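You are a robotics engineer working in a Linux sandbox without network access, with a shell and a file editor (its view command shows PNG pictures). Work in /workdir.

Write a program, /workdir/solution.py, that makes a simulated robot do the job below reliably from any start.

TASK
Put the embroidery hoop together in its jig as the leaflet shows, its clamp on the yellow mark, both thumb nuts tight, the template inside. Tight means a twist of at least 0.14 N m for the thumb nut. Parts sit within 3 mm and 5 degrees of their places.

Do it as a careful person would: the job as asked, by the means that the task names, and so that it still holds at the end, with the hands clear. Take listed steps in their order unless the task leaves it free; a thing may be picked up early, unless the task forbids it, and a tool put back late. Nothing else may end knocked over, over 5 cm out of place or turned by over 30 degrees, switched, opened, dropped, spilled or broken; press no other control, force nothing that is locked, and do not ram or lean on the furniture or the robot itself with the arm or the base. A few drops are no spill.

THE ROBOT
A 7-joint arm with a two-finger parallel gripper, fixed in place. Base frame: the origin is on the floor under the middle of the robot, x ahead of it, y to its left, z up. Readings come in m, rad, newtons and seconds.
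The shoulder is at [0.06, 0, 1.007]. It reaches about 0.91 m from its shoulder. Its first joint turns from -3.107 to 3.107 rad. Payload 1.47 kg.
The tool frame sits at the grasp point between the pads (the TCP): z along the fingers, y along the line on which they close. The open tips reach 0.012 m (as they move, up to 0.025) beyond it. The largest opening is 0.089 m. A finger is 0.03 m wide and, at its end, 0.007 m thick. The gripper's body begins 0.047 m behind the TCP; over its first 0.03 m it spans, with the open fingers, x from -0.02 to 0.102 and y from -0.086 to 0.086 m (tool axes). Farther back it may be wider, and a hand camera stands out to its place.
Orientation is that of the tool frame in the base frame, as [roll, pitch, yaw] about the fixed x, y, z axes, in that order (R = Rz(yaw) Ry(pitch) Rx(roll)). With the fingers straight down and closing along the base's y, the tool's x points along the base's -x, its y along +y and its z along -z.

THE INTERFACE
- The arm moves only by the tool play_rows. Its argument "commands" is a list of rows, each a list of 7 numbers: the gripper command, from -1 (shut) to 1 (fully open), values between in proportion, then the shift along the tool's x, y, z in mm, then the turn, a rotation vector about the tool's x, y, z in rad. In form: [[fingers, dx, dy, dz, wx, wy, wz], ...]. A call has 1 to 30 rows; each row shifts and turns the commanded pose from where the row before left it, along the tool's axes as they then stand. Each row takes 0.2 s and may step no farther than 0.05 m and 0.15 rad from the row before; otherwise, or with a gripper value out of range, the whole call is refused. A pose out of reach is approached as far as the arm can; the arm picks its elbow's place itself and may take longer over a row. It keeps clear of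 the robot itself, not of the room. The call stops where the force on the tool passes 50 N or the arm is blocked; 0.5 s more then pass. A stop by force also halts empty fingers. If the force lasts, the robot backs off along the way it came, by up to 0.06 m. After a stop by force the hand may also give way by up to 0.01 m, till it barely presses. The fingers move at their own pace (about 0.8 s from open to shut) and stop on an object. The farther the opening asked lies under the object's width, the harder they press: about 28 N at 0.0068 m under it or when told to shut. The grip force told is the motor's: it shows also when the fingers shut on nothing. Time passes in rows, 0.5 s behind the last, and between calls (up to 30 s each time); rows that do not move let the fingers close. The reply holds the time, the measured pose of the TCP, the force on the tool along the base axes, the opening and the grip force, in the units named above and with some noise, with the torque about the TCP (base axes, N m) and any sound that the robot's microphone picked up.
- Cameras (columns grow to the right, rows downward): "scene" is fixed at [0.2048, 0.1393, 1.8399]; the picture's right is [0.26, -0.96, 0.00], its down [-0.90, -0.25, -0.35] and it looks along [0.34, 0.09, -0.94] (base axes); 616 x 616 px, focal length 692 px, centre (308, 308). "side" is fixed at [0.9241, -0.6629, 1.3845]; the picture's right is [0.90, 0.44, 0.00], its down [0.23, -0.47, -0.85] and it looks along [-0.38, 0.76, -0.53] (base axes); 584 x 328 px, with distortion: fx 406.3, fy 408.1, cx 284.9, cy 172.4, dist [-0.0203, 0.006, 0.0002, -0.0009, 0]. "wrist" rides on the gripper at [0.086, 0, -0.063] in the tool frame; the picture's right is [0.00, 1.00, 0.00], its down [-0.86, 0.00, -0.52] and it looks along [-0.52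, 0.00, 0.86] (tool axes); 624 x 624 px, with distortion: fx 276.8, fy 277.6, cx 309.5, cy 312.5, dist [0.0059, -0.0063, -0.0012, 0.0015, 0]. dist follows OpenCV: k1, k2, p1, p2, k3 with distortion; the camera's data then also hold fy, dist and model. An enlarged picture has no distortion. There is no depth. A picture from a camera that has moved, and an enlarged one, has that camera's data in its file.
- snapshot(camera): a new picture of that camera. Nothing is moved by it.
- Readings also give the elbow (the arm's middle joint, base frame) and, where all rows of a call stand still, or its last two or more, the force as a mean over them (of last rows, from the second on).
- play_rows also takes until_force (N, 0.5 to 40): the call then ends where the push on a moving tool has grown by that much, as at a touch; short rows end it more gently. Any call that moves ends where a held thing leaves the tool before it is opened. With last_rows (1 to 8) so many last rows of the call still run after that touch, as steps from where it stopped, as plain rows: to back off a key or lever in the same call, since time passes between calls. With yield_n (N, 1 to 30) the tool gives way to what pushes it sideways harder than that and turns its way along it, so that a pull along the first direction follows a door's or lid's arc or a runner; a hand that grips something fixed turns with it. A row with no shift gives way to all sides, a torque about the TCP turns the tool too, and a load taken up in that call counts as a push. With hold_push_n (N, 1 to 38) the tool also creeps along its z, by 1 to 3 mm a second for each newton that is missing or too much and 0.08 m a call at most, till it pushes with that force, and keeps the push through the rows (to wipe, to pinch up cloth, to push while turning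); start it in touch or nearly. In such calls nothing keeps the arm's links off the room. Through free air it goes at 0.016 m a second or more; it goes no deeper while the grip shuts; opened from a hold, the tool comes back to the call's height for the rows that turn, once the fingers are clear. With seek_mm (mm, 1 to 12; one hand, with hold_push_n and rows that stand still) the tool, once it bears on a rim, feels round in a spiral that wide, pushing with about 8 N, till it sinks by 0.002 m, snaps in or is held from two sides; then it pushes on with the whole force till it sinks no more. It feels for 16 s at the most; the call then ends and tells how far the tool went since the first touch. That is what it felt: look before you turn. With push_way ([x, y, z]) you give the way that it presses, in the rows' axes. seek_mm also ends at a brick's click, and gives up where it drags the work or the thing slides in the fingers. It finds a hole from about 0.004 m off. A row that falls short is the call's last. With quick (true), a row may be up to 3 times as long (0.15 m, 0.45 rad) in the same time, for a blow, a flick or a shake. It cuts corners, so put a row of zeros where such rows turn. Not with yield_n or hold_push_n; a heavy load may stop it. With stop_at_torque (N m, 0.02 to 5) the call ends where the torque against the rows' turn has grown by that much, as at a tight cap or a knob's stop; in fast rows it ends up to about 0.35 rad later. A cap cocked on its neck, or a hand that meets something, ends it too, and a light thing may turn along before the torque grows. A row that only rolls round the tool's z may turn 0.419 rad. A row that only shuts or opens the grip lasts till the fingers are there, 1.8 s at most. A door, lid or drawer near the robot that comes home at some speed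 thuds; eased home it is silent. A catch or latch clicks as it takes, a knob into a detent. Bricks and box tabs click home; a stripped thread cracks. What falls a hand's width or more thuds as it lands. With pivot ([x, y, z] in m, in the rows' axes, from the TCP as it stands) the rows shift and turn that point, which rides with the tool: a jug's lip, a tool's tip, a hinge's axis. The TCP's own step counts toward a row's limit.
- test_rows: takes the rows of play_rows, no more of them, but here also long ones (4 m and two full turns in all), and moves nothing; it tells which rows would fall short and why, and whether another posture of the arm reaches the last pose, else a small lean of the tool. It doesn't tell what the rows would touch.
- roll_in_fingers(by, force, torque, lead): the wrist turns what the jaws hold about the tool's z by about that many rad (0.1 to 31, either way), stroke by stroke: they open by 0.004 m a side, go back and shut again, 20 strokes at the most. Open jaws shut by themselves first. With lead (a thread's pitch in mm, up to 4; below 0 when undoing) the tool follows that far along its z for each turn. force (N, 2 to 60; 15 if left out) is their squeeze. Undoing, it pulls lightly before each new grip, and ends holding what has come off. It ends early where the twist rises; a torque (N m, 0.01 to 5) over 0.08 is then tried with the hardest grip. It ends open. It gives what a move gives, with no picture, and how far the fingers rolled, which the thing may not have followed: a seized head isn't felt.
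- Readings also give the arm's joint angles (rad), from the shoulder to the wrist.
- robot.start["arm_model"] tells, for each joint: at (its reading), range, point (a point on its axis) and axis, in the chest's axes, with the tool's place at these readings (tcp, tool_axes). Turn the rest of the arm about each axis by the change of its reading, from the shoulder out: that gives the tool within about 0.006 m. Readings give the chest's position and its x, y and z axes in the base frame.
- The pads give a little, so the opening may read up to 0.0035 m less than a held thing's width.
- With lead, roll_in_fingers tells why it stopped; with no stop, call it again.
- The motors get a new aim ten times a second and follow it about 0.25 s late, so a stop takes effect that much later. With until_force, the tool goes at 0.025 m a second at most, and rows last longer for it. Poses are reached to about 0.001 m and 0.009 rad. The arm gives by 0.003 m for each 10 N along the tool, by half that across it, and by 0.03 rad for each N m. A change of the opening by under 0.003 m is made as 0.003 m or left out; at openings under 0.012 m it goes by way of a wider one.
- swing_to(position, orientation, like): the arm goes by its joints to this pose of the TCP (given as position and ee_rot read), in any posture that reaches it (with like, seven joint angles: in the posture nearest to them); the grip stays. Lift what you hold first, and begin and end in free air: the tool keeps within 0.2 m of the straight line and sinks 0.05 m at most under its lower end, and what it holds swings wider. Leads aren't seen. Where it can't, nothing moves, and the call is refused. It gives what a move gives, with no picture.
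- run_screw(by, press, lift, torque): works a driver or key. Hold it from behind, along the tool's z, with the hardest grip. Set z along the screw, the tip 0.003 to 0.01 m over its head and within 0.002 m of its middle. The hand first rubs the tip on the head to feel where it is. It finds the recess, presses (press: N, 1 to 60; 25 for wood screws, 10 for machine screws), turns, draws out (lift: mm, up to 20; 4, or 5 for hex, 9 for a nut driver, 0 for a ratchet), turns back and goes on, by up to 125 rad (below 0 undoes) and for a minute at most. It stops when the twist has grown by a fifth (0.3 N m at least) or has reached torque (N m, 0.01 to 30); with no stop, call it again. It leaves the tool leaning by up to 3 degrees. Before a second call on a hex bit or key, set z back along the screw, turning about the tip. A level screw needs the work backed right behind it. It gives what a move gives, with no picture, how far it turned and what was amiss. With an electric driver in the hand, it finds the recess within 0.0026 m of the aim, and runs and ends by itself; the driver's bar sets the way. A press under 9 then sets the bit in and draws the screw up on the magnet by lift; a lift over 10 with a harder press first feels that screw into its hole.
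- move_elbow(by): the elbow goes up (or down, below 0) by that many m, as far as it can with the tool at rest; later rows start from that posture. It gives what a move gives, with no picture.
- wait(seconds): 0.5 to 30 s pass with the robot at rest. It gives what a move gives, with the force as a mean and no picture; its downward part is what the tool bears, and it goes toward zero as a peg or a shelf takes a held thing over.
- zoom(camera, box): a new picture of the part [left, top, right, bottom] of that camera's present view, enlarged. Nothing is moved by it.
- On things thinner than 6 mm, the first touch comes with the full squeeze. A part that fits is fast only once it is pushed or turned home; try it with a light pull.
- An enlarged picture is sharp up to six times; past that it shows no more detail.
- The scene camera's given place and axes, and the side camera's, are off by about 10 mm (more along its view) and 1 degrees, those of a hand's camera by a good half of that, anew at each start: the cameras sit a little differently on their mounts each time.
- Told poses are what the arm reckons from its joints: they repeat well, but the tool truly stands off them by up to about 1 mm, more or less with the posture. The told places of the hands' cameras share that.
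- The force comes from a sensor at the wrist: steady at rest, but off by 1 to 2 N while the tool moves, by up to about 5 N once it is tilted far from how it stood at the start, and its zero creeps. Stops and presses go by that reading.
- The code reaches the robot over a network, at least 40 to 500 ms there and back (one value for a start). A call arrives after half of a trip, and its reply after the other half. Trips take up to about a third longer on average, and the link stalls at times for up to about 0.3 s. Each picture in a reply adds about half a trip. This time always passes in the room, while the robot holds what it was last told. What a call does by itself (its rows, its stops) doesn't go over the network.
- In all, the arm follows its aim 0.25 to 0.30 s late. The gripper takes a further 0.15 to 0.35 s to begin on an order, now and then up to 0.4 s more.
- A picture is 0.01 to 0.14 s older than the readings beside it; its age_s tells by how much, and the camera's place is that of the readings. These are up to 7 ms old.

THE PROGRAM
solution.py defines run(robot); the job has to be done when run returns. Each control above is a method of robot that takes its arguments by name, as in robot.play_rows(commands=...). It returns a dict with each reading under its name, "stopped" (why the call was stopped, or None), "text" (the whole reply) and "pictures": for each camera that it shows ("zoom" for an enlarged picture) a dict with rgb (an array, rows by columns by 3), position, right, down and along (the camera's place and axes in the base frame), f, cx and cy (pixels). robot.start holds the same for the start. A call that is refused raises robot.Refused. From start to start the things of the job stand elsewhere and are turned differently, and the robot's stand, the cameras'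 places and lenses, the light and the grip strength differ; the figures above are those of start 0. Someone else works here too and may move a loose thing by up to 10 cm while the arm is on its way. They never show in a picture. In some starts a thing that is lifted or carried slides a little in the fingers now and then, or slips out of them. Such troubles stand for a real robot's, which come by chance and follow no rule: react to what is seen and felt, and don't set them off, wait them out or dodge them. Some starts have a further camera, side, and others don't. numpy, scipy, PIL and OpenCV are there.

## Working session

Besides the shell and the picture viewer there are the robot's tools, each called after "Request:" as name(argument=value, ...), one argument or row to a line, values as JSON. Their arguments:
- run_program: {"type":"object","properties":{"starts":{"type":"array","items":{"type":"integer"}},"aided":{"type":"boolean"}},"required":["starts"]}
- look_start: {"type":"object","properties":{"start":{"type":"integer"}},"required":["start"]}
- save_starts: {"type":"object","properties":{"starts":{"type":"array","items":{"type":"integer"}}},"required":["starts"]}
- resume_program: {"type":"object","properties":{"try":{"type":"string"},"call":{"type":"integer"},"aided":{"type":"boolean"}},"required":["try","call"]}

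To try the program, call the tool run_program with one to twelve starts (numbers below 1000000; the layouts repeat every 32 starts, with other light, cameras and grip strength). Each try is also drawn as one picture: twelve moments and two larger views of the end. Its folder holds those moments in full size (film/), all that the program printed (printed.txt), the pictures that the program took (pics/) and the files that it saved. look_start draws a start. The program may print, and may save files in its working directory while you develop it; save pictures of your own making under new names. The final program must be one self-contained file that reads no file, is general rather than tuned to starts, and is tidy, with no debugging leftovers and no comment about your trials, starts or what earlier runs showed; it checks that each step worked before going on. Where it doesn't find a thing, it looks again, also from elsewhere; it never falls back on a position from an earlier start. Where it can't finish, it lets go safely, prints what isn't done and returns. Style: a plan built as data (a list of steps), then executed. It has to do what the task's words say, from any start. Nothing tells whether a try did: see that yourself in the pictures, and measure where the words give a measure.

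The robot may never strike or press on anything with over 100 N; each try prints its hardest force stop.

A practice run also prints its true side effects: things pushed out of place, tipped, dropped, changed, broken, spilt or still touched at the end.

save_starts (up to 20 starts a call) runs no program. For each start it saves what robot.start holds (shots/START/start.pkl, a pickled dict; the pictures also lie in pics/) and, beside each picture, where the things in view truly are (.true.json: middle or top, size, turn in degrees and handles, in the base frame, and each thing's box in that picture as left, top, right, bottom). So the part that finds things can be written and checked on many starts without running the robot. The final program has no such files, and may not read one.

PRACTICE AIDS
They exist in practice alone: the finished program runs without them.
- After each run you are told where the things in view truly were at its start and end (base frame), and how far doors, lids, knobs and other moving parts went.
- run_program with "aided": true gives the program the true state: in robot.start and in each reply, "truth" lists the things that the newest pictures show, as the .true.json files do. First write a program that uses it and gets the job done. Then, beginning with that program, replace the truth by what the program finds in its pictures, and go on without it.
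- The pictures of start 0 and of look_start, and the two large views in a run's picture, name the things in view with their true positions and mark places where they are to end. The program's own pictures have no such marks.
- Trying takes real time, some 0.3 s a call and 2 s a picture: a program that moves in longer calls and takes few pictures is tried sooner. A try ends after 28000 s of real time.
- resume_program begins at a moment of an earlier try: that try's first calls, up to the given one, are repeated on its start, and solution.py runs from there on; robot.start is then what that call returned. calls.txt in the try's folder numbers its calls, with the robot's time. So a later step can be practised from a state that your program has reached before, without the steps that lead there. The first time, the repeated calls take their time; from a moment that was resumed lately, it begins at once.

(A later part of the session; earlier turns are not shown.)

```bash
cd /workdir && wc -l src/*.py solution.py && cat src/g_plan.py
```

```text
    76 src/a_geom.py
   189 src/b_solids.py
   223 src/c_parts.py
   387 src/d_vision.py
   242 src/e_arm.py
   475 src/f_job.py
   330 src/g_plan.py
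  2041 solution.py
  3963 total


# ---------------------------------------------------------------- the job

MOST_TRIES = 36
MOST_SLIDES = 4
FIRM_TWIST = 0.19
LEAST_TWIST = 0.16


class Step:
    """One part to put in. seat: its place in the jig's frame; on: the part that it fits into (None: the jig);
    play: how far it can lie aside there. Heights above the seat: where it first meets that (entry), below which
    that guides it (caught) and where it is let go (free). All in mm. screwed: whether it is then turned tight."""

    def __init__(self, words, part, seat, on, play, entry, caught, free=0.0, screwed=False):
        self.words, self.part, self.seat, self.on, self.screwed = words, part, seat, on, screwed
        self.play, self.entry, self.caught, self.free = play * MM, entry * MM, caught * MM, free * MM
        self.turns = [spin(a) for a in np.arange(0, 6.2, part.period or np.pi / 6)]

    def error(self, seat, T):
        """A pose of the part as seen from a seat, without a turn that makes no difference."""
        error = inv(seat) @ T
        period = self.part.period
        return error @ spin(-(round(heading(error) / period) * period if period else heading(error)))


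class Assembly(Workplace):
    """Carries out steps, checks them, and finds a part again that went astray."""

    def __init__(self, robot):
        super().__init__(robot)
        self.surveys = self.blockings = self.slides = 0

    def base(self, step):
        return next((t for t in self.placed.values() if t.part is step.on), None)

    def seat(self, step):
        """The step's seat, by where the thing that it fits into was last seen."""
        base = self.base(step)
        if base is None:
            return self.jig @ step.seat
        return (pose(base.pose[:3, 3], self.jig[:3, :3]) if base.part is OUTER else base.pose) @ step.seat

    def is_at_seat(self, step, T, height):
        """Whether a pose is that of the step's seat, or at most so much higher."""
        error = step.error(self.seat(step), T)
        x, y, z = error[:3, 3]
        askew = 6 if step.part is not OUTER else 30 if step in self.placed else 3
        return (np.hypot(x, y) < step.play + 1.2 * MM and -2 * MM < z < height
                and tilt(error) < max(0.02, 1.3 * MM / step.part.radius) and abs(heading(error)) < np.radians(askew))

    def track_base(self, step, views, part_body):
        """Measures where the thing lies that the step's part fits into, if it shows; what sits on it moves along."""
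        base = self.base(step)
        if base is None:
            self.track_jig(views, [t.body for t in self.things() if t.part is not step.part] + [part_body])
            return
        T, quality = locate(views, base.part, [base.pose], region((0.004, 0.004, 0), (0, 0, 0.02)),
                            (2 * MM, 0.05 * MM, 0.0005, 0.01), self.bodies(base) + [part_body])
        note("base", round(quality, 2), show(inv(self.jig) @ T), draw("base", views, [(base.part.solids, T), part_body], self.bodies(base)))  # DEV
        if quality < 0.25:
            return
        moved = slide_between(base.pose, T)
        for other, thing in self.placed.items():
            if thing is base or other.on is base.part is INNER:
                thing.pose = moved @ thing.pose

    def put_in(self, step, turn):
        """Carries the held part over its seat and lowers it until it is caught there."""
        arm, part = self.arm, step.part
        for dx, dy in ((0, 0), (0, 0), (0.8, 0), (-0.8, 0), (0, 0.8), (0, -0.8)):
            self.travel(self.raised(self.seat(step) @ turn @ inv(self.grip)))
            views = self.pictures_of(np.r_[apply(arm.pose @ self.grip, part.corners),
                                           apply(self.seat(step), part.corners)])
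            self.measure_grip(views)
            self.track_base(step, views, (part.solids, arm.pose @ self.grip))
            seat = self.seat(step) @ turn
            goal = seat @ shift(dx * MM, dy * MM) @ inv(self.grip)
            if not self.suits(step, goal):
                raise Trouble(f"the {part.name} sits askew in the fingers")
            self.travel(self.raised(goal))
            above = shift(z=step.entry + 0.003) @ goal
            if not arm.feel(above, 6):
                arm.settle(above, self.grip[:3, 3])
                note("above", show(inv(seat) @ arm.pose @ self.grip))  # DEV
                for force in (4, 8):
                    met = arm.feel(shift(z=step.free or -1.5 * MM) @ goal, force, step=1.2 * MM)
                    height = (inv(seat) @ arm.pose @ self.grip)[2, 3]
                    note("lowered", show(inv(seat) @ arm.pose @ self.grip), met, arm.reply["contact_force"], arm.reply["moment"])  # DEV
                    if not met or height < step.free + 1.2 * MM or step.screwed and height < step.caught:
                        break
                if height < step.caught:
                    return
            self.rise(0.012 * UP)
        raise Trouble(f"the {part.name} doesn't go in")

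    def suits(self, step, goal):
        """Whether the hand can take that pose at the seat, as the part now sits in the fingers."""
        fingers = apply(shift(z=step.free) @ goal, finger_points(self.arm.opening))
        return (self.kinematics.solve(goal) is not None and gaps(fingers, self.obstacles()).min() > -1.5 * MM
                and self.room([goal], hand_points(self.arm.opening)) > 3 * MM
                and not (step.screwed and np.pi - tilt(goal) > 0.07))

    def over_stud(self, step):
        """The hand's pose round a nut on its stud, closing along the jig."""
        tips = apply(self.jig @ step.seat, (0, 0, 6.5 * MM))
        return downward(tips, heading(self.jig) + np.pi / 2) @ shift(z=-tip_reach(0.022))

    def screw_down(self, step, nut):
        """Turns a nut down its stud until the twist is met twice. The fingers are centred on the stud's
        proper place before each run and at the end, which also brings the hoop back to the jig's middle."""
        arm, goal = self.arm, self.over_stud(step)
        if self.held is None:
            self.travel(self.raised(goal))
            arm.open_to(0.036)
            if arm.feel(goal, 6):
                raise Trouble("the fingers don't get round the thumb nut")
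        else:
            nut.pose, self.held = arm.pose @ self.grip, None
            arm.screw(3.0, FIRM_TWIST)
        turned, stops = 0.0, 0
        for _ in range(12):
            arm.move(goal, arm.turn_to(goal), step=0.006)
            arm.settle(goal, (0, 0, tip_reach(0.022)))
            if stops == 2:
                arm.shut()
                return
            if turned > 70:
                break
            rolled, tight = arm.screw(2.0 if stops else 13.0, FIRM_TWIST if turned < 45 else LEAST_TWIST)
            turned, stops = turned + rolled, stops + 1 if tight else 0
        raise Trouble("the thumb nut doesn't get tight")

    def sits(self, step, thing, directions):
        """Looks whether a part is in its seat, in doubt from further sides (None: from where the hand is)."""
        part = step.part
        for direction in directions:
            if direction is not None:
                self.stand_over(apply(inv(self.board) @ self.seat(step), part.middle * [1, 1, 0]), direction, 0.07)
            views = self.pictures_of(apply(self.seat(step), part.corners))
            self.track_base(step, views, (part.solids, self.seat(step)))
            seat, others = self.seat(step), self.bodies(thing)
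            flat = locate(views, part, [seat], region((0.003, 0.003, 0), (0, 0, 0.1 * bool(part.period))), FLAT, others)
            T, quality = likeliest([flat, fit(views, part, flat[0], LEANING, 2 * MM, others)], 0.08)
            note("check", part.name, round(quality, 2), show(inv(seat) @ T), "middle off", ((apply(inv(self.jig @ step.seat) @ T, part.middle) - part.middle) / MM)[:2].round(1), draw("check", views, [(part.solids, T)], others))  # DEV
            if quality > FAIR_MATCH and self.is_at_seat(step, T, 1.6 * MM):
                thing.pose = slide_between(seat, T) @ seat
                return True
        return False

    def fetch(self, step, wanted):
        """The loose part for a step that lies nearest its seat; the board is surveyed if none is known."""
        if not any(t.part is step.part for t in self.loose):
            self.survey(wanted, (0.0, 0.9, -0.9)[self.surveys % 3], 0.02 * (self.surveys % 2 and self.surveys > 1))
            self.surveys += 1
        things = [t for t in self.loose if t.part is step.part]
        if not things:
            raise Trouble(f"no {step.part.name} is in sight")
        return min(things, key=lambda t: norm(t.middle - apply(self.seat(step), step.part.middle)))

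    def do(self, step, wanted):
        """Puts a part in its seat and checks it, or lays it down for a better grasp."""
        thing = self.fetch(step, wanted)
        if self.is_at_seat(step, thing.pose, step.caught if step.screwed else 1.6 * MM):
            self.lose_track(thing)
        else:
            free = shift(z=step.free) @ self.seat(step)
            seat = self.pick(thing, [free @ turn for turn in step.turns])
            if seat is None:
                self.put_aside()
                return
            self.put_in(step, inv(free) @ seat)
        if step.screwed:
            self.screw_down(step, thing)
        self.let_go()
        if not self.sits(step, thing, (0.4, 2.7) if step.part is OUTER else (None, 0.4, 2.7)):
            raise Trouble(f"the {step.part.name} isn't in its seat")
        self.placed[step], self.astray = thing, None

    def free_hand(self):
        """Rises, and lays down what the hand still holds or notes where a part left it.
        An arm that was blocked, or whose wrist has turned over, takes up its usual posture again."""
        arm = self.arm
        if self.held is not None:
            arm.held_width = None
            arm.shut()
        if self.held is not None and arm.opening > MM:
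            arm.held_width = arm.opening
            self.rise(0.012 * UP)
        elif self.held is not None or self.lack_of_height(arm.aim) > 3 * MM:
            self.let_go()
        if self.blockings > 1 or arm.reply["joint angles"][WRIST_BEND] < 0:
            self.blockings = 0
            with contextlib.suppress(Blocked):
                arm.move(self.kinematics.within_reach(shift(z=0.12) @ self.raised(arm.aim)))
            arm.swing(self.lookout(self.kinematics.bearing(self.board)))
        if self.held is not None:
            self.put_aside()

    def recover(self):
        """Frees the hand, finds a part that is astray and makes sure of those in the jig."""
        self.free_hand()
        thing = self.astray
        if thing is not None:
            found = self.look_for(thing)
            self.astray = None
            if found:
                self.loose.append(thing)
            else:
                self.loose = []
                self.mistaken.append(thing)
            if not found or norm(thing.middle - self.jig[:3, 3]) < 0.15:
                self.audit()

    def audit(self):
        """Checks the jig and the parts in it; one that is out of its seat counts as not done."""
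        self.arm.open_to(FULL_OPENING)
        view = self.look_at(apply(inv(self.board) @ self.jig, (0, -0.02, 0)), np.pi / 2, 0.13)
        self.track_jig([view], [t.body for t in self.things()])
        for step, thing in reversed(list(self.placed.items())):
            self.stand_over(apply(inv(self.board), self.jig[:3, 3]), np.pi / 2, 0.09)
            if not self.sits(step, thing, (None, 0.4, 2.7)):
                self.astray = self.placed.pop(step)
                raise Trouble(f"the {step.part.name} is out of its seat")

    def true_up(self):
        """Turns the outer ring back if its clamp has left the mark, or slides the finished hoop
        by its inner ring if that brings its parts nearer their places. Tells whether it did."""
        rings = {thing.part: thing for thing in self.placed.values()}
        here = np.array([thing.middle for thing in self.placed.values()])
        there = np.array([apply(self.jig @ step.seat, step.part.middle) for step in self.placed])
        levers = (here - here.mean(0)) * [1, 1, 0]
        angle = np.cross(levers, there - here)[:, 2].sum() / (levers ** 2).sum()
        slide = shift(*there.mean(0)[:2]) @ spin(angle) @ shift(*-here.mean(0)[:2])
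        before, after = (np.linalg.norm((points - there)[:, :2], axis=1).max() for points in (here, apply(slide, here)))
        note("true up", round(before / MM, 1), round(after / MM, 1), show(inv(self.jig) @ slide @ self.jig), show(inv(self.jig) @ rings[OUTER].pose))  # DEV
        if self.slides == MOST_SLIDES:
            return False
        if abs(heading(inv(self.jig) @ rings[OUTER].pose)) > np.radians(3):
            self.slide_ring(rings[OUTER], CLAMP_GRASPS, slide_between(rings[OUTER].pose, self.jig), [rings[OUTER]])
        elif before > max(2 * MM, after + 0.6 * MM):
            self.slide_ring(rings[INNER], INNER.grasps, slide, self.placed.values())
        else:
            return False
        return True

    def slide_ring(self, ring, grasps, slide, moving):
        """Takes a ring where it lies in the jig and slides it, and with it the given things."""
        arm = self.arm
        self.slides += 1
        grasp, T, _ = self.choose(ring, [ring.pose], grasps)
        if grasp is None:
            return
        self.travel(self.raised(T @ grasp.pose))
        arm.open_to(grasp.opening)
        if not arm.feel(T @ grasp.pose, 5):
            arm.settle(T @ grasp.pose, (0, 0, tip_reach(grasp.width)))
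            arm.shut()
            seen, quality = fit(self.pictures_of(ring.corners), ring.part, T, FLAT, 3 * MM, self.bodies(ring))
            note("slide", ring.part.name, arm.opening, arm.reply["contact_force"], round(quality, 2), show(inv(T) @ seen))  # DEV
            start = slide_between(T, seen) @ T if quality > FAIR_MATCH else T
            hand, rows = inv(start) @ arm.pose, 1 + int(abs(heading(slide)) / 0.04)
            if not arm.play([between(start, slide @ T, (k + 1) / rows) @ hand for k in range(rows)]):
                arm.settle(slide @ T @ hand, inv(hand)[:3, 3], 0.25 * MM)
                for thing in moving:
                    thing.pose = slide @ thing.pose
        self.let_go()

    def is_done(self, step):
        """Whether the step's part was last seen within 3 mm and 5 degrees of its place in the jig."""
        if step not in self.placed:
            return False
        error, middle = step.error(self.jig @ step.seat, self.placed[step].pose), step.part.middle
        return norm(apply(error, middle) - middle) < 3 * MM and abs(heading(error)) < np.radians(5)

    def carry_out(self, steps):
        """Finds the jig, does the steps in their order and checks the whole; tries again after a trouble."""
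        calibrated = False
        for _ in range(MOST_TRIES):
            try:
                if not calibrated:
                    self.board = self.jig = self.find_jig()
                    self.calibrate()
                    calibrated = True
                self.recover()
                waiting = [step for step in steps if step not in self.placed]
                if waiting:
                    note("==", waiting[0].words, self.arm.reply["time"])  # DEV
                    self.do(waiting[0], [step.part for step in waiting])
                else:
                    self.audit()
                    if not self.true_up():
                        return
            except Trouble as trouble:
                print(f"Trouble: {trouble}")
                self.blockings += isinstance(trouble, Blocked)

    def withdraw(self):
        """Leaves the hand empty and well above the work."""
        for move in (self.free_hand, lambda: self.travel(self.lookout(self.kinematics.bearing(self.jig)))):
            try:
                move()
            except Trouble as trouble:
                print(f"Trouble: {trouble}")


def plan():
    """The leaflet's steps."""
    on_ear = [spin(turn) @ shift(STUD_X * MM, 0, EAR_TOP * MM) for turn in (0, np.pi)]
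    on_arm = [seat @ shift(z=ARM_THICKNESS * MM) for seat in on_ear]
    return [
        Step("the outer ring in the jig, its clamp on the yellow mark", OUTER, shift(), None, 3.5, entry=10, caught=5),
        Step("the inner ring in the outer ring", INNER, shift(), OUTER, 0.8, entry=11, caught=9, free=6.5),
        Step("the right arm on its ear", ARM, on_ear[0], INNER, 0.7, entry=12, caught=3),
        Step("the left arm on its ear", ARM, on_ear[1], INNER, 0.7, entry=12, caught=3),
        Step("the right thumb nut, tight", NUT, on_arm[0], INNER, 0.3, entry=9.5, caught=7.3, screwed=True),
        Step("the left thumb nut, tight", NUT, on_arm[1], INNER, 0.3, entry=9.5, caught=7.3, screwed=True),
        Step("the template inside the hoop", TEMPLATE, shift(), INNER, 1.0, entry=17.5, caught=4),
    ]


def run(robot):
    job, steps = Assembly(robot), plan()
    job.carry_out(steps)
    if job.jig is not None:
        job.withdraw()
    for step in steps:
        if not job.is_done(step):
            print(f"Not done: {step.words}")
```

```bash
cd /workdir && cat src/f_job.py
```

```text
# ---------------------------------------------------------------- the workplace

JIG_HEIGHT = 0.762
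CARRY_HEIGHT = 0.05
LOOK_BACK = 0.06
MOST_ROLL = 2.6
SURE_MATCH = 0.8
FAIR_MATCH = 0.55
FLAT = (0.01, 0.1 * MM, 0.001, 0.2)
LEANING = (0.01, 0.005, 0.2, 0.2)


class Thing:
    def __init__(self, part, T):
        self.part, self.pose = part, T
        self.home, self.failed, self.looks = None, [], 0

    @property
    def body(self):
        return self.part.solids, self.pose

    @property
    def middle(self):
        return apply(self.pose, self.part.middle)

    @property
    def corners(self):
        return apply(self.pose, self.part.corners)

    def misgiving(self, T):
        """A cost for a pose of the hand like one that has failed."""
        return 4 * sum(distance < 0.012 and angle < 0.4 for distance, angle in (apart(F, T) for F in self.failed))

    def coincides(self, other):
        return (norm(self.middle - other.middle) < 0.015 and self.part is other.part
                or np.median(gaps(apply(self.pose, self.part.points), [other.body])) < 0.001)


class Workplace:
    """What is known of the jig and the parts, and the ways to look at them and to move among them.
    A part is loose, held, placed, or astray while it is unsure where it lies.
    The board's frame is that of the jig where it first stood."""

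    def __init__(self, robot):
        self.arm = Arm(robot)
        self.kinematics = self.arm.kinematics
        self.board = self.jig = None
        self.loose, self.placed, self.mistaken = [], {}, []
        self.held = self.grip = self.astray = None

    def things(self, without=None):
        return [t for t in self.loose + list(self.placed.values()) if t is not without]

    def bodies(self, without=None):
        return [(JIG.solids, self.jig)] + [t.body for t in self.things(without)]

    def obstacles(self, without=None):
        return self.bodies(without) + [(BOARD + ARM_REST, self.board)]

    def lose_track(self, thing):
        self.loose = [t for t in self.loose if t is not thing]
        self.astray = thing

    # ------------------------------------------------------------ getting about

    def moving_points(self):
        points = hand_points(self.arm.opening)
        return points if self.held is None else np.r_[points, apply(self.grip, self.held.part.corners)]

    def room(self, poses, points):
        """The least distance from the tall things round the board."""
        swept = np.concatenate([apply(T, points) for T in poses])
        return gaps(swept, [(LEAFLET + BESIDE_BOARD, self.board)]).min()

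    def lack_of_height(self, T):
        return max(0.0, self.board[2, 3] + CARRY_HEIGHT - apply(T, self.moving_points())[:, 2].min())

    def raised(self, T):
        return self.kinematics.within_reach(shift(z=self.lack_of_height(T)) @ T)

    def in_front(self, T):
        x, y, z = apply(inv(self.board), T[:3, 3])
        drawn = apply(self.board, (np.clip(x, -0.2, 0.3), min(y, -0.05), z))
        return self.kinematics.within_reach(pose(drawn, T[:3, :3]))

    def rise(self, way):
        """Comes up to the height for carrying, at first slowly along the given way."""
        arm = self.arm
        if self.lack_of_height(arm.aim) > 3 * MM:
            arm.move(self.kinematics.within_reach(shift(*way) @ arm.aim), step=0.007)
            arm.move(self.raised(arm.aim), step=0.018)

    def travel(self, goal):
        """Goes up, across and down to the goal, by way of the board's front where the straight way is narrow."""
        start, end = self.raised(self.arm.aim), self.raised(goal)
        ways = [[start, *first, *second, end]
                for first in ([], [self.in_front(start)]) for second in ([], [self.in_front(end)])]
        points = self.moving_points()

        def clearance(way):
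            poses = [between(A, B, share, self.kinematics.turn(A, B))
                     for A, B in zip(way, way[1:]) for share in np.linspace(0, 1, 12)]
            return min(self.room(poses, points), 0.03)

        for T in max(ways, key=clearance) + [goal]:
            if max(apart(self.arm.aim, T)) > 1e-4:
                self.arm.move(T, 0.0 if T is start else self.arm.turn_to(T), 0.045 if self.held is None else 0.03)

    def outward(self, point):
        """The heading, in the board's frame, from the shoulder to a point of that frame."""
        return self.kinematics.bearing(self.board @ shift(*point)) - heading(self.board)

    def stand_over(self, point, direction, distance, lean=0.0):
        """Points the hand at a place of the board's frame, from so far along the tool."""
        self.travel(self.kinematics.within_reach(self.board @ downward(point, direction, lean) @ shift(z=-distance)))

    def look_at(self, point, direction, distance, lean=0.0):
        self.stand_over(point, direction, distance, lean)
        self.arm.rest()
        return self.arm.snapshot()

    def pictures_of(self, points):
        self.arm.rest()
        return [self.arm.snapshot(), self.arm.zoom(points)]

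    def lookout(self, bearing):
        x, y, _ = self.kinematics.shoulder + apply(spin(bearing), (0.42, 0, 0))
        return downward((x, y, JIG_HEIGHT + 0.33), bearing)

    # ------------------------------------------------------------ finding the jig

    def find_jig(self):
        """Brings the hand high over the jig. Returns the jig's rough pose."""
        arm, start = self.arm, self.arm.robot.start["pictures"]
        views = [View(p, camera_pose(p)) for name, p in start.items() if name != "wrist"]
        views.append(arm.wrist_view(start["wrist"]))
        for bearing in (0.0, 0.7, -0.7, None):
            jig, quality = likeliest([spot_jig(view, JIG_HEIGHT) for view in views], 0)
            if quality > 0.5:
                arm.swing(self.lookout(self.kinematics.bearing(jig)))
                return level(jig)
            if bearing is not None:
                arm.swing(self.lookout(bearing))
                scene = arm.robot.snapshot(camera="scene")["pictures"]["scene"]
                views = [View(scene, camera_pose(scene)), arm.snapshot()]
        raise Trouble("the jig isn't in sight")

    def calibrate(self):
        """Measures the jig's pose and the wrist camera's true mount from views all round the jig."""
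        views, sightings = [], []
        for direction, distance, lean in ((0, 0.17, 0), (0.3, 0.11, 0.35), (1.57, 0.12, 0), (1.57, 0.15, 0.3),
                                          (2.85, 0.11, 0.35), (3.14, 0.17, 0)):
            view = self.look_at((0, -0.02, 0), direction, distance, lean)
            jig, quality = spot_jig(view, self.board[2, 3])
            if quality > 0.45:
                views.append(view)
                sightings.append(jig)
        if len(views) < 4:
            raise Trouble("the jig doesn't show clearly")
        jig, mount = first_mount(views, sightings, self.arm.mount)
        for view in views:
            view.camera = view.tool @ mount
        jig, mount = refine_mount(views, jig, mount)
        note("jig", jig[:3, 3].round(4), np.degrees(heading(jig)).round(2), "mount", (mount[:3, 3] / MM).round(1), [round(match([v], JIG, level(jig)), 2) for v in views])  # DEV
        if match(views, JIG, level(jig)) < FAIR_MATCH:
            raise Trouble("the views of the jig don't agree")
        self.board = self.jig = level(jig)
        self.arm.mount, self.arm.gains = mount, white_balance(views, self.jig)

    def track_jig(self, views, others):
        """Measures the jig again, for it stands loose on the board; what is in it moves along."""
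        T, quality = locate(views, JIG, [self.jig], region((0.02, 0.02, 0), (0, 0, 0.1)), FLAT, others)
        if quality < FAIR_MATCH:
            T, quality = likeliest([(T, quality), spot_jig(views[0], self.jig[2, 3])], 0.1)
        moved = slide_between(self.jig, T)
        corners = apply(self.jig, INNER.corners)
        note("jig again", round(quality, 2), show(inv(self.board) @ T), draw("jig", views, [(JIG.solids, T)], others))  # DEV
        if quality > FAIR_MATCH and np.linalg.norm(apply(moved, corners) - corners, axis=1).max() > 1.2 * MM:
            self.jig = moved @ self.jig
            for thing in self.placed.values():
                thing.pose = moved @ thing.pose

    # ------------------------------------------------------------ finding the parts

    def sightings(self, view, part, floor):
        """Where a view shows something like the part on a level, apart from known things of its colour."""
        known = {"pale": [(JIG_PINS, self.jig), (LEAFLET, self.board)], "brass": [(MARK, self.jig)]}.get(part.colour, [])
        known += [t.body for t in self.things() if t.part.colour == part.colour or t.part is OUTER and part is NUT]
        return [(score, Thing(part, T)) for score, T in spot(view, part, self.board, floor, known)]

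    def survey(self, wanted, turn, lift):
        """Finds the loose parts from above the middle and both ends of the board."""
        self.arm.open_to(FULL_OPENING)
        self.loose, missing, found = [], list(wanted), []
        for point, lean in (((0.27, -0.05, 0), 0.3), ((0, -0.15, 0), 0.1), ((-0.25, -0.06, 0), 0.2)):
            view = self.look_at(point, self.outward(point) + turn, 0.27, lean)
            for part in dict.fromkeys(wanted):
                found += self.sightings(view, part, lift + (REST_Z if part is ARM else BOARD_Z))
        found = [(score - 0.25 * sum(map(thing.coincides, self.mistaken)), thing) for score, thing in found]
        for score, thing in sorted(found, key=lambda f: -f[0]):
            points = apply(thing.pose, thing.part.points)
            taken = any(norm(t.middle - thing.middle) < 0.02 or np.median(gaps(points, [t.body])) < 0.006
                        for t in self.loose)
            if thing.part in missing and score > 0.3 and not taken:
                missing.remove(thing.part)
                self.loose.append(thing)
                note("survey", thing.part.name, round(score, 2), show(inv(self.board) @ thing.pose))  # DEV

    def credited(self, thing, T, quality):
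        """A fit, with a lower match if the part would float, sink into something, or be another known one."""
        gap = gaps(apply(T, thing.part.points), self.obstacles(thing)).min()
        if any(map(Thing(thing.part, T).coincides, self.things(thing))):
            quality = 0.0
        return T, quality * np.interp(gap / MM, (-5, -2, 4, 10), (0.75, 1, 1, 0.8))

    def measure(self, thing, views, span=0.012):
        """Measures a lying part: as it lay, flat in one of its postures, or leaning. Returns the match."""
        part, others = thing.part, self.bodies(thing)

        def found(starts, turn, slope=0.0, keep=1):
            spans = region((span, span, 0.05 * slope), (slope, slope, turn))
            return self.credited(thing, *locate(views, part, starts, spans, LEANING if slope else FLAT, others, keep=keep))

        def laid(T, floor, turn=0.0, tip=0.0):
            height = self.board[2, 3] + floor
            middle = views[0].meets(apply(T, part.middle), height + part.middle[2])
            return part.resting(spin(heading(T) + turn) @ pose(turn=(tip, 0, 0)), middle, height)

        turn = 0.15 if part.period or abs(thing.pose[2, 2]) < 0.6 else 0.0
        fits = [found([thing.pose], turn)]
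        if fits[0][1] < SURE_MATCH or part is NUT:
            floors = (BOARD_Z, REST_Z if part is ARM else 0.0, TABLE_Z)
            for floor in floors[:1 + 2 * (fits[0][1] < SURE_MATCH)]:
                fits.append(found([laid(thing.pose, floor, *posture) for posture in part.postures], 0.2,
                                  keep=min(3, len(part.postures))))
        best = likeliest(fits, 0.02)
        fits = [best, self.credited(thing, *fit(views, part, best[0], LEANING, 2 * MM, others))]
        if likeliest(fits)[1] < SURE_MATCH:
            starts = [best[0], thing.pose] + [laid(thing.pose, 0.005, *posture) for posture in part.postures]
            fits.append(found(starts, 0.2, min(0.4, 0.02 / part.radius), keep=3))
        T, quality = likeliest(fits, 0.06)
        note("measure", part.name, round(quality, 2), show(inv(self.board) @ part.unspun(T, thing.pose)), [round(float(f[1]), 2) for f in fits], versus(self, part, T), draw("measure", views, [(part.solids, T)], others))  # DEV
        if quality > FAIR_MATCH:
            thing.pose = part.unspun(T, thing.pose)
        return quality

    def inspect(self, thing):
        """Measures a loose part from where the hand is."""
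        if self.measure(thing, self.pictures_of(thing.corners)) <= FAIR_MATCH:
            self.lose_track(thing)
            raise Trouble(f"the {thing.part.name} isn't where it was seen")

    def views_round(self, point, turns):
        x, y, _ = apply(inv(self.board), point)
        middle = np.array([x, min(y, 0.04), 0.0])
        directions = self.outward(middle) + np.array(turns) * np.copysign(1, -self.kinematics.roll(self.arm.aim))
        return [self.look_at(middle + apply(spin(a), (0.03, 0, 0)), a, 0.13, -0.1) for a in directions]

    def recognise(self, thing, views):
        """Seeks a part, however it lies, under its last pose and wherever the views show its colour.
        Returns the best find and its match."""
        part, guesses = thing.part, []
        seen = [f for view in views for floor in (BOARD_Z, 0.0, EAR_TOP * MM) for f in self.sightings(view, part, floor)]
        for _, guess in sorted(seen, key=lambda f: 1.5 * norm(f[1].middle - thing.middle) - f[0]):
            if len(guesses) < 7 and all(norm(guess.middle - other.middle) > 0.012 for other in guesses):
                guesses.append(guess)
        turns = (0, np.pi) if part is ARM else (0,)
        starts = [g.part.resting(g.pose @ spin(a), g.middle, g.pose[2, 3]) for g in guesses for a in turns]
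        starts += [part.resting(level(thing.pose), thing.middle, self.board[2, 3] + floor) for floor in (-0.008, 0.015)]
        reach, slope = min(0.025, 0.006 + part.radius / 2), min(0.35, 0.018 / part.radius)
        spans = region((reach, reach, 0.015), (slope, slope, 0.3 * bool(part.period and part is not OUTER)))
        finds = sorted((search(views, part, T, spans, self.bodies(), tries=2500) for T in starts), key=lambda f: -f[1])
        tried = []
        for T, _ in finds:
            guess = Thing(part, part.unspun(T, thing.pose))
            if len(tried) < 4 and all(max(apart(T, t.pose)) > 0.1 or apart(T, t.pose)[0] > 0.005 for t, _ in tried):
                tried.append((guess, self.measure(guess, [self.arm.zoom(guess.corners, 0.012)] + views, 0.005)))
                if tried[-1][1] > SURE_MATCH - 0.05:
                    break
        return likeliest(tried, 0)

    def look_for(self, thing):
        """Finds a part again that fell, was moved or was left askew. Tells whether it did."""
        self.arm.open_to(FULL_OPENING)
        for _ in range(2):
            thing.looks += 1
            turns = ((1.3, -1.3), (0.3, -1.9), (1.9, -0.5))[(thing.looks - 1) % 3]
            guess, quality = self.recognise(thing, self.views_round(thing.middle, turns))
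            if quality > FAIR_MATCH:
                thing.pose = guess.pose
                return True
        return False

    # ------------------------------------------------------------ taking and leaving

    def strain(self, T, opening, near):
        """How awkward a pose of the hand is: for the wrist, and by how near it comes to other things."""
        roll = abs(self.kinematics.roll(T))
        if roll > MOST_ROLL or tilt(T) < 1.9:
            return np.inf
        points = hand_points(opening)
        gap = gaps(apply(T, points), near).min()
        if gap < 0.3 * MM:
            return np.inf
        fingers = finger_points(opening)
        above = gaps(apply(T, np.concatenate([fingers - back * UP for back in (0.005, 0.013, 0.026)])), near).min()
        room = self.room([T, T @ shift(z=-LOOK_BACK)], points)
        joints = None if above < 0.3 * MM or room < 3 * MM else self.kinematics.solve(T)
        if joints is None:
            return np.inf
        return (0.1 * roll ** 2 + 3 * max(0.0, roll - 2.2) + 3 * max(0.0, 0.5 - joints[WRIST_BEND])
                + 0.6 * max(0.0, 3 - min(gap, above) / MM) + 0.1 * max(0.0, 25 - room / MM))

    def choose(self, thing, seats, grasps):
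        """The best grasp of a part, with the part's pose (of those that look alike) and the seat that go with it.
        The seat is None if the part has to be laid down elsewhere first, the grasp if there is no room for any."""
        part, near = thing.part, self.obstacles(thing)
        alike = [thing.pose @ spin(a) for a in np.arange(0, 6.2, part.period or 7)]
        best = (np.inf, (None, thing.pose, None))
        for grasp in sorted(grasps, key=lambda g: g.cost):
            if grasp.cost > best[0]:
                break
            taking, T = min(((self.strain(T @ grasp.pose, grasp.opening, near), T) for T in alike), key=lambda f: f[0])
            taking += grasp.cost + thing.misgiving(T @ grasp.pose)
            if taking < best[0]:
                options = [(self.strain(S @ grasp.pose, grasp.width + 0.008, near), S) for S in seats if grasp.direct]
                putting, seat = min(options + [(20, None)], key=lambda f: f[0])
                if taking + putting < best[0]:
                    best = (taking + putting, (grasp, T, seat))
        if best[1][0]: note("choose", part.name, round(best[0], 2), show(best[1][0].pose), "rolls", round(self.kinematics.roll(best[1][1] @ best[1][0].pose), 2), best[1][2] is not None and round(self.kinematics.roll(best[1][2] @ best[1][0].pose), 2))  # DEV
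        return best[1]

    def drag_clear(self, nut):
        """Draws a nut out of a corner, with the shut fingers pressed on its top."""
        arm, near, heights = self.arm, self.obstacles(), apply(nut.pose, NUT.points)[:, 2]
        angles = np.arange(24) * np.pi / 12
        ways = np.c_[np.cos(angles), np.sin(angles), np.zeros(24)]
        foot, top = np.r_[nut.middle[:2], heights.min()], np.r_[nut.middle[:2], heights.max()]

        def crowding(middle, radius):
            return np.mean(gaps(np.concatenate([middle + radius * ways + z * UP for z in (0.005, 0.013)]), near) < MM)

        def hindrance(way):
            return (sum(12 * crowding(foot + share * way, 0.008) for share in (0.2, 0.4, 0.6, 0.8, 1.0))
                    + sum(6 * crowding(foot + way, radius) for radius in (0.017, 0.025)))

        def cost(option):
            way, T = option
            strain = max(self.strain(shift(*share * way - MM * UP) @ T, 0.0, near) for share in (0, 0.3, 1))
            return hindrance(way) + strain + nut.misgiving(T) + 300 * norm(apply(T, (0, 0, tip_reach(0))) - top)

        options = [(way, downward(top, a) @ shift(x, y, -tip_reach(0))) for way in sorted(0.028 * ways, key=hindrance)[:4]
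                   for a in angles[::2] for x, y in ((0, 0), (0.012, 0), (-0.012, 0), (0, 0.006), (0, -0.006))]
        way, T = min(options, key=cost)
        note("drag", cost((way, T)), (way @ self.board[:3, :3] / MM).round(0), show(inv(self.board) @ T))  # DEV
        if cost((way, T)) < np.inf:
            nut.failed.append(T)
            self.travel(self.raised(T))
            arm.shut()
            if not arm.feel(shift(z=0.007) @ T, 5) and arm.feel(shift(z=-0.004) @ T, 4, step=1.2 * MM):
                note("drag from", show(inv(T) @ arm.pose), arm.reply["contact_force"])  # DEV
                arm.move(shift(z=-1.5 * MM) @ arm.aim)
                note("drag pressed", show(inv(T) @ arm.pose), arm.reply["contact_force"])  # DEV
                arm.feel(shift(*way) @ arm.aim, 12, step=0.003)
                note("drag to", show(inv(T) @ arm.pose), arm.reply["contact_force"])  # DEV
            self.rise(0.012 * UP)

    def reach_for(self, thing, seats):
        """Brings the open fingers round a loose part. Returns the grasp and the seat that suits it."""
        arm = self.arm

        def still_there(tolerance):
            expected = thing.pose @ grasp.pose
            self.inspect(thing)
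            tips = [apply(T, finger_points(grasp.width)) for T in (expected, thing.pose @ grasp.pose)]
            return np.linalg.norm(tips[0] - tips[1], axis=1).max() < tolerance

        for _ in range(4):
            grasp, thing.pose, seat = self.choose(thing, seats, thing.part.grasps)
            if grasp is None:
                break
            self.travel(self.kinematics.within_reach(thing.pose @ grasp.pose @ shift(z=-LOOK_BACK)))
            arm.open_to(grasp.opening)
            if not still_there(0.01) or self.strain(thing.pose @ grasp.pose, grasp.opening, self.obstacles(thing)) > 99:
                continue
            goal = thing.pose @ grasp.pose
            arm.move(self.kinematics.within_reach(goal @ shift(z=-0.035)), step=0.015)
            met = arm.feel(goal, 5, step=0.003)
            if not met and still_there(3.5 * MM):
                arm.settle(thing.pose @ grasp.pose, (0, 0, tip_reach(grasp.width)), 0.6 * MM)
                return grasp, seat
            note("reach failed", met, show(inv(goal) @ arm.pose))  # DEV
            thing.failed += [goal] * met
            self.rise(-0.025 * arm.aim[:3, 2])
        self.lose_track(thing)
        if thing.part is NUT:
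            self.drag_clear(thing)
        raise Trouble(f"the fingers don't get round the {thing.part.name}")

    def pick(self, thing, seats):
        """Takes a loose part and lifts it. Returns the seat that suits the grasp."""
        arm, part = self.arm, thing.part
        grasp, seat = self.reach_for(thing, seats)
        thing.home = thing.pose if thing.home is None else thing.home
        self.grip = inv(arm.pose) @ thing.pose
        self.lose_track(thing)
        arm.shut()
        note("shut", part.name, arm.opening, arm.reply["grasp_force"], arm.reply["contact_force"], show(inv(grasp.pose) @ inv(self.grip)))  # DEV
        if not arm.grips(grasp.width):
            thing.failed.append(arm.pose)
            raise Trouble(f"the fingers missed the {part.name}")
        self.held, arm.held_width = thing, arm.opening
        self.rise(0.012 * UP)
        self.measure_grip(self.pictures_of(apply(arm.pose @ self.grip, part.corners)))
        return seat

    def measure_grip(self, views):
        """Measures how the held part sits in the fingers; it may have slid or turned."""
        part, tool = self.held.part, views[0].tool
        before = tool @ self.grip
        pivot = apply(inv(self.grip), (0, 0, tip_reach(self.arm.opening) - 0.005))
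        sigma = (1 * MM, 2 * MM, 0.03, 0.03)
        fits = [fit(views, part, before, sigma, 1.5 * MM, pivot=pivot)]
        for shifts, turns in (((0.005, 0.001, 0.008), (0.03, 0.08, 0.03)), ((0.008, 0.002, 0.012), (0.2, 0.35, 0.15))):
            if likeliest(fits)[1] < 0.9:
                fits.append(locate(views, part, [before], region(shifts, turns, tool), sigma, pivot=pivot, tries=2500))
        T, quality = likeliest(fits)
        note("grip", part.name, [round(float(f[1]), 2) for f in fits], "change", show(inv(before) @ part.unspun(T, before)), "w", self.arm.opening, draw("grip", views, [(part.solids, T)]))  # DEV
        if quality < 0.4:
            raise Trouble(f"the {part.name} doesn't show as it should in the fingers")
        self.grip = inv(tool) @ T

    def let_go(self):
        """Opens the fingers a little and draws them out of the way."""
        arm = self.arm
        if self.held is not None:
            self.held.pose, self.held = arm.pose @ self.grip, None
        arm.open_to(arm.opening + 0.009)
        self.rise(-0.02 * arm.aim[:3, 2])

    def free_place(self, thing):
        """The hand's pose that lays the held part on its rest, or on a free patch of the board,
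        as nearly upright as the hand can lean."""
        part, near = thing.part, self.obstacles()
        up = self.grip[:3, 2] if abs(self.grip[1, 2]) < 0.7 else -UP
        lean = np.arctan2(up[0], -up[2])
        up = apply(pose(turn=(0, lean - np.clip(lean, -0.3, 0.7 if part is NUT else 1.2), 0)), up) @ self.grip[:3, :3]
        tipped = pose(turn=unit(np.cross(up, UP)) * np.arccos(np.clip(up[2], -1, 1)))
        places = [self.board @ part.resting(spin(turn) @ tipped, (x, y), BOARD_Z)
                  for x in np.arange(-0.28, 0.15, 0.04) for y in (-0.15, -0.185, -0.215)
                  for turn in np.arange(0, 6.2, np.pi / 6)]

        def cost(T):
            points = apply(T @ shift(z=3 * MM), part.points)
            free = gaps(points, self.bodies() + [(ARM_REST, self.board)]).min()
            if free < 0.01 or apply(inv(self.board), points)[:, 1].min() < -0.265:
                return np.inf
            above = shift(z=0.01) @ T @ inv(self.grip)
            return (self.strain(above, self.arm.opening + 0.008, near) + 100 * max(0.0, 0.035 - free)
                    + 2 * norm(above[:3, 3] - self.arm.aim[:3, 3]))

        on_rest = part is ARM and abs((inv(self.board) @ thing.home)[2, 3] - REST_Z) < 0.6 * MM
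        place = thing.home if on_rest and cost(shift(z=0.012) @ thing.home) < np.inf else min(places, key=cost)
        return place @ inv(self.grip)

    def put_aside(self):
        """Lays the held part down so that it can be taken afresh."""
        arm, place = self.arm, self.free_place(self.held)
        under_fingers = apply(inv(self.board) @ place, finger_points(arm.opening))[:, 2].min() - BOARD_Z
        self.travel(self.raised(place))
        if not arm.feel(self.kinematics.within_reach(shift(z=0.012) @ place), 4):
            arm.feel(shift(z=max(-0.005, 1.5 * MM - under_fingers)) @ place, 4, step=1.5 * MM)
        self.let_go()
```

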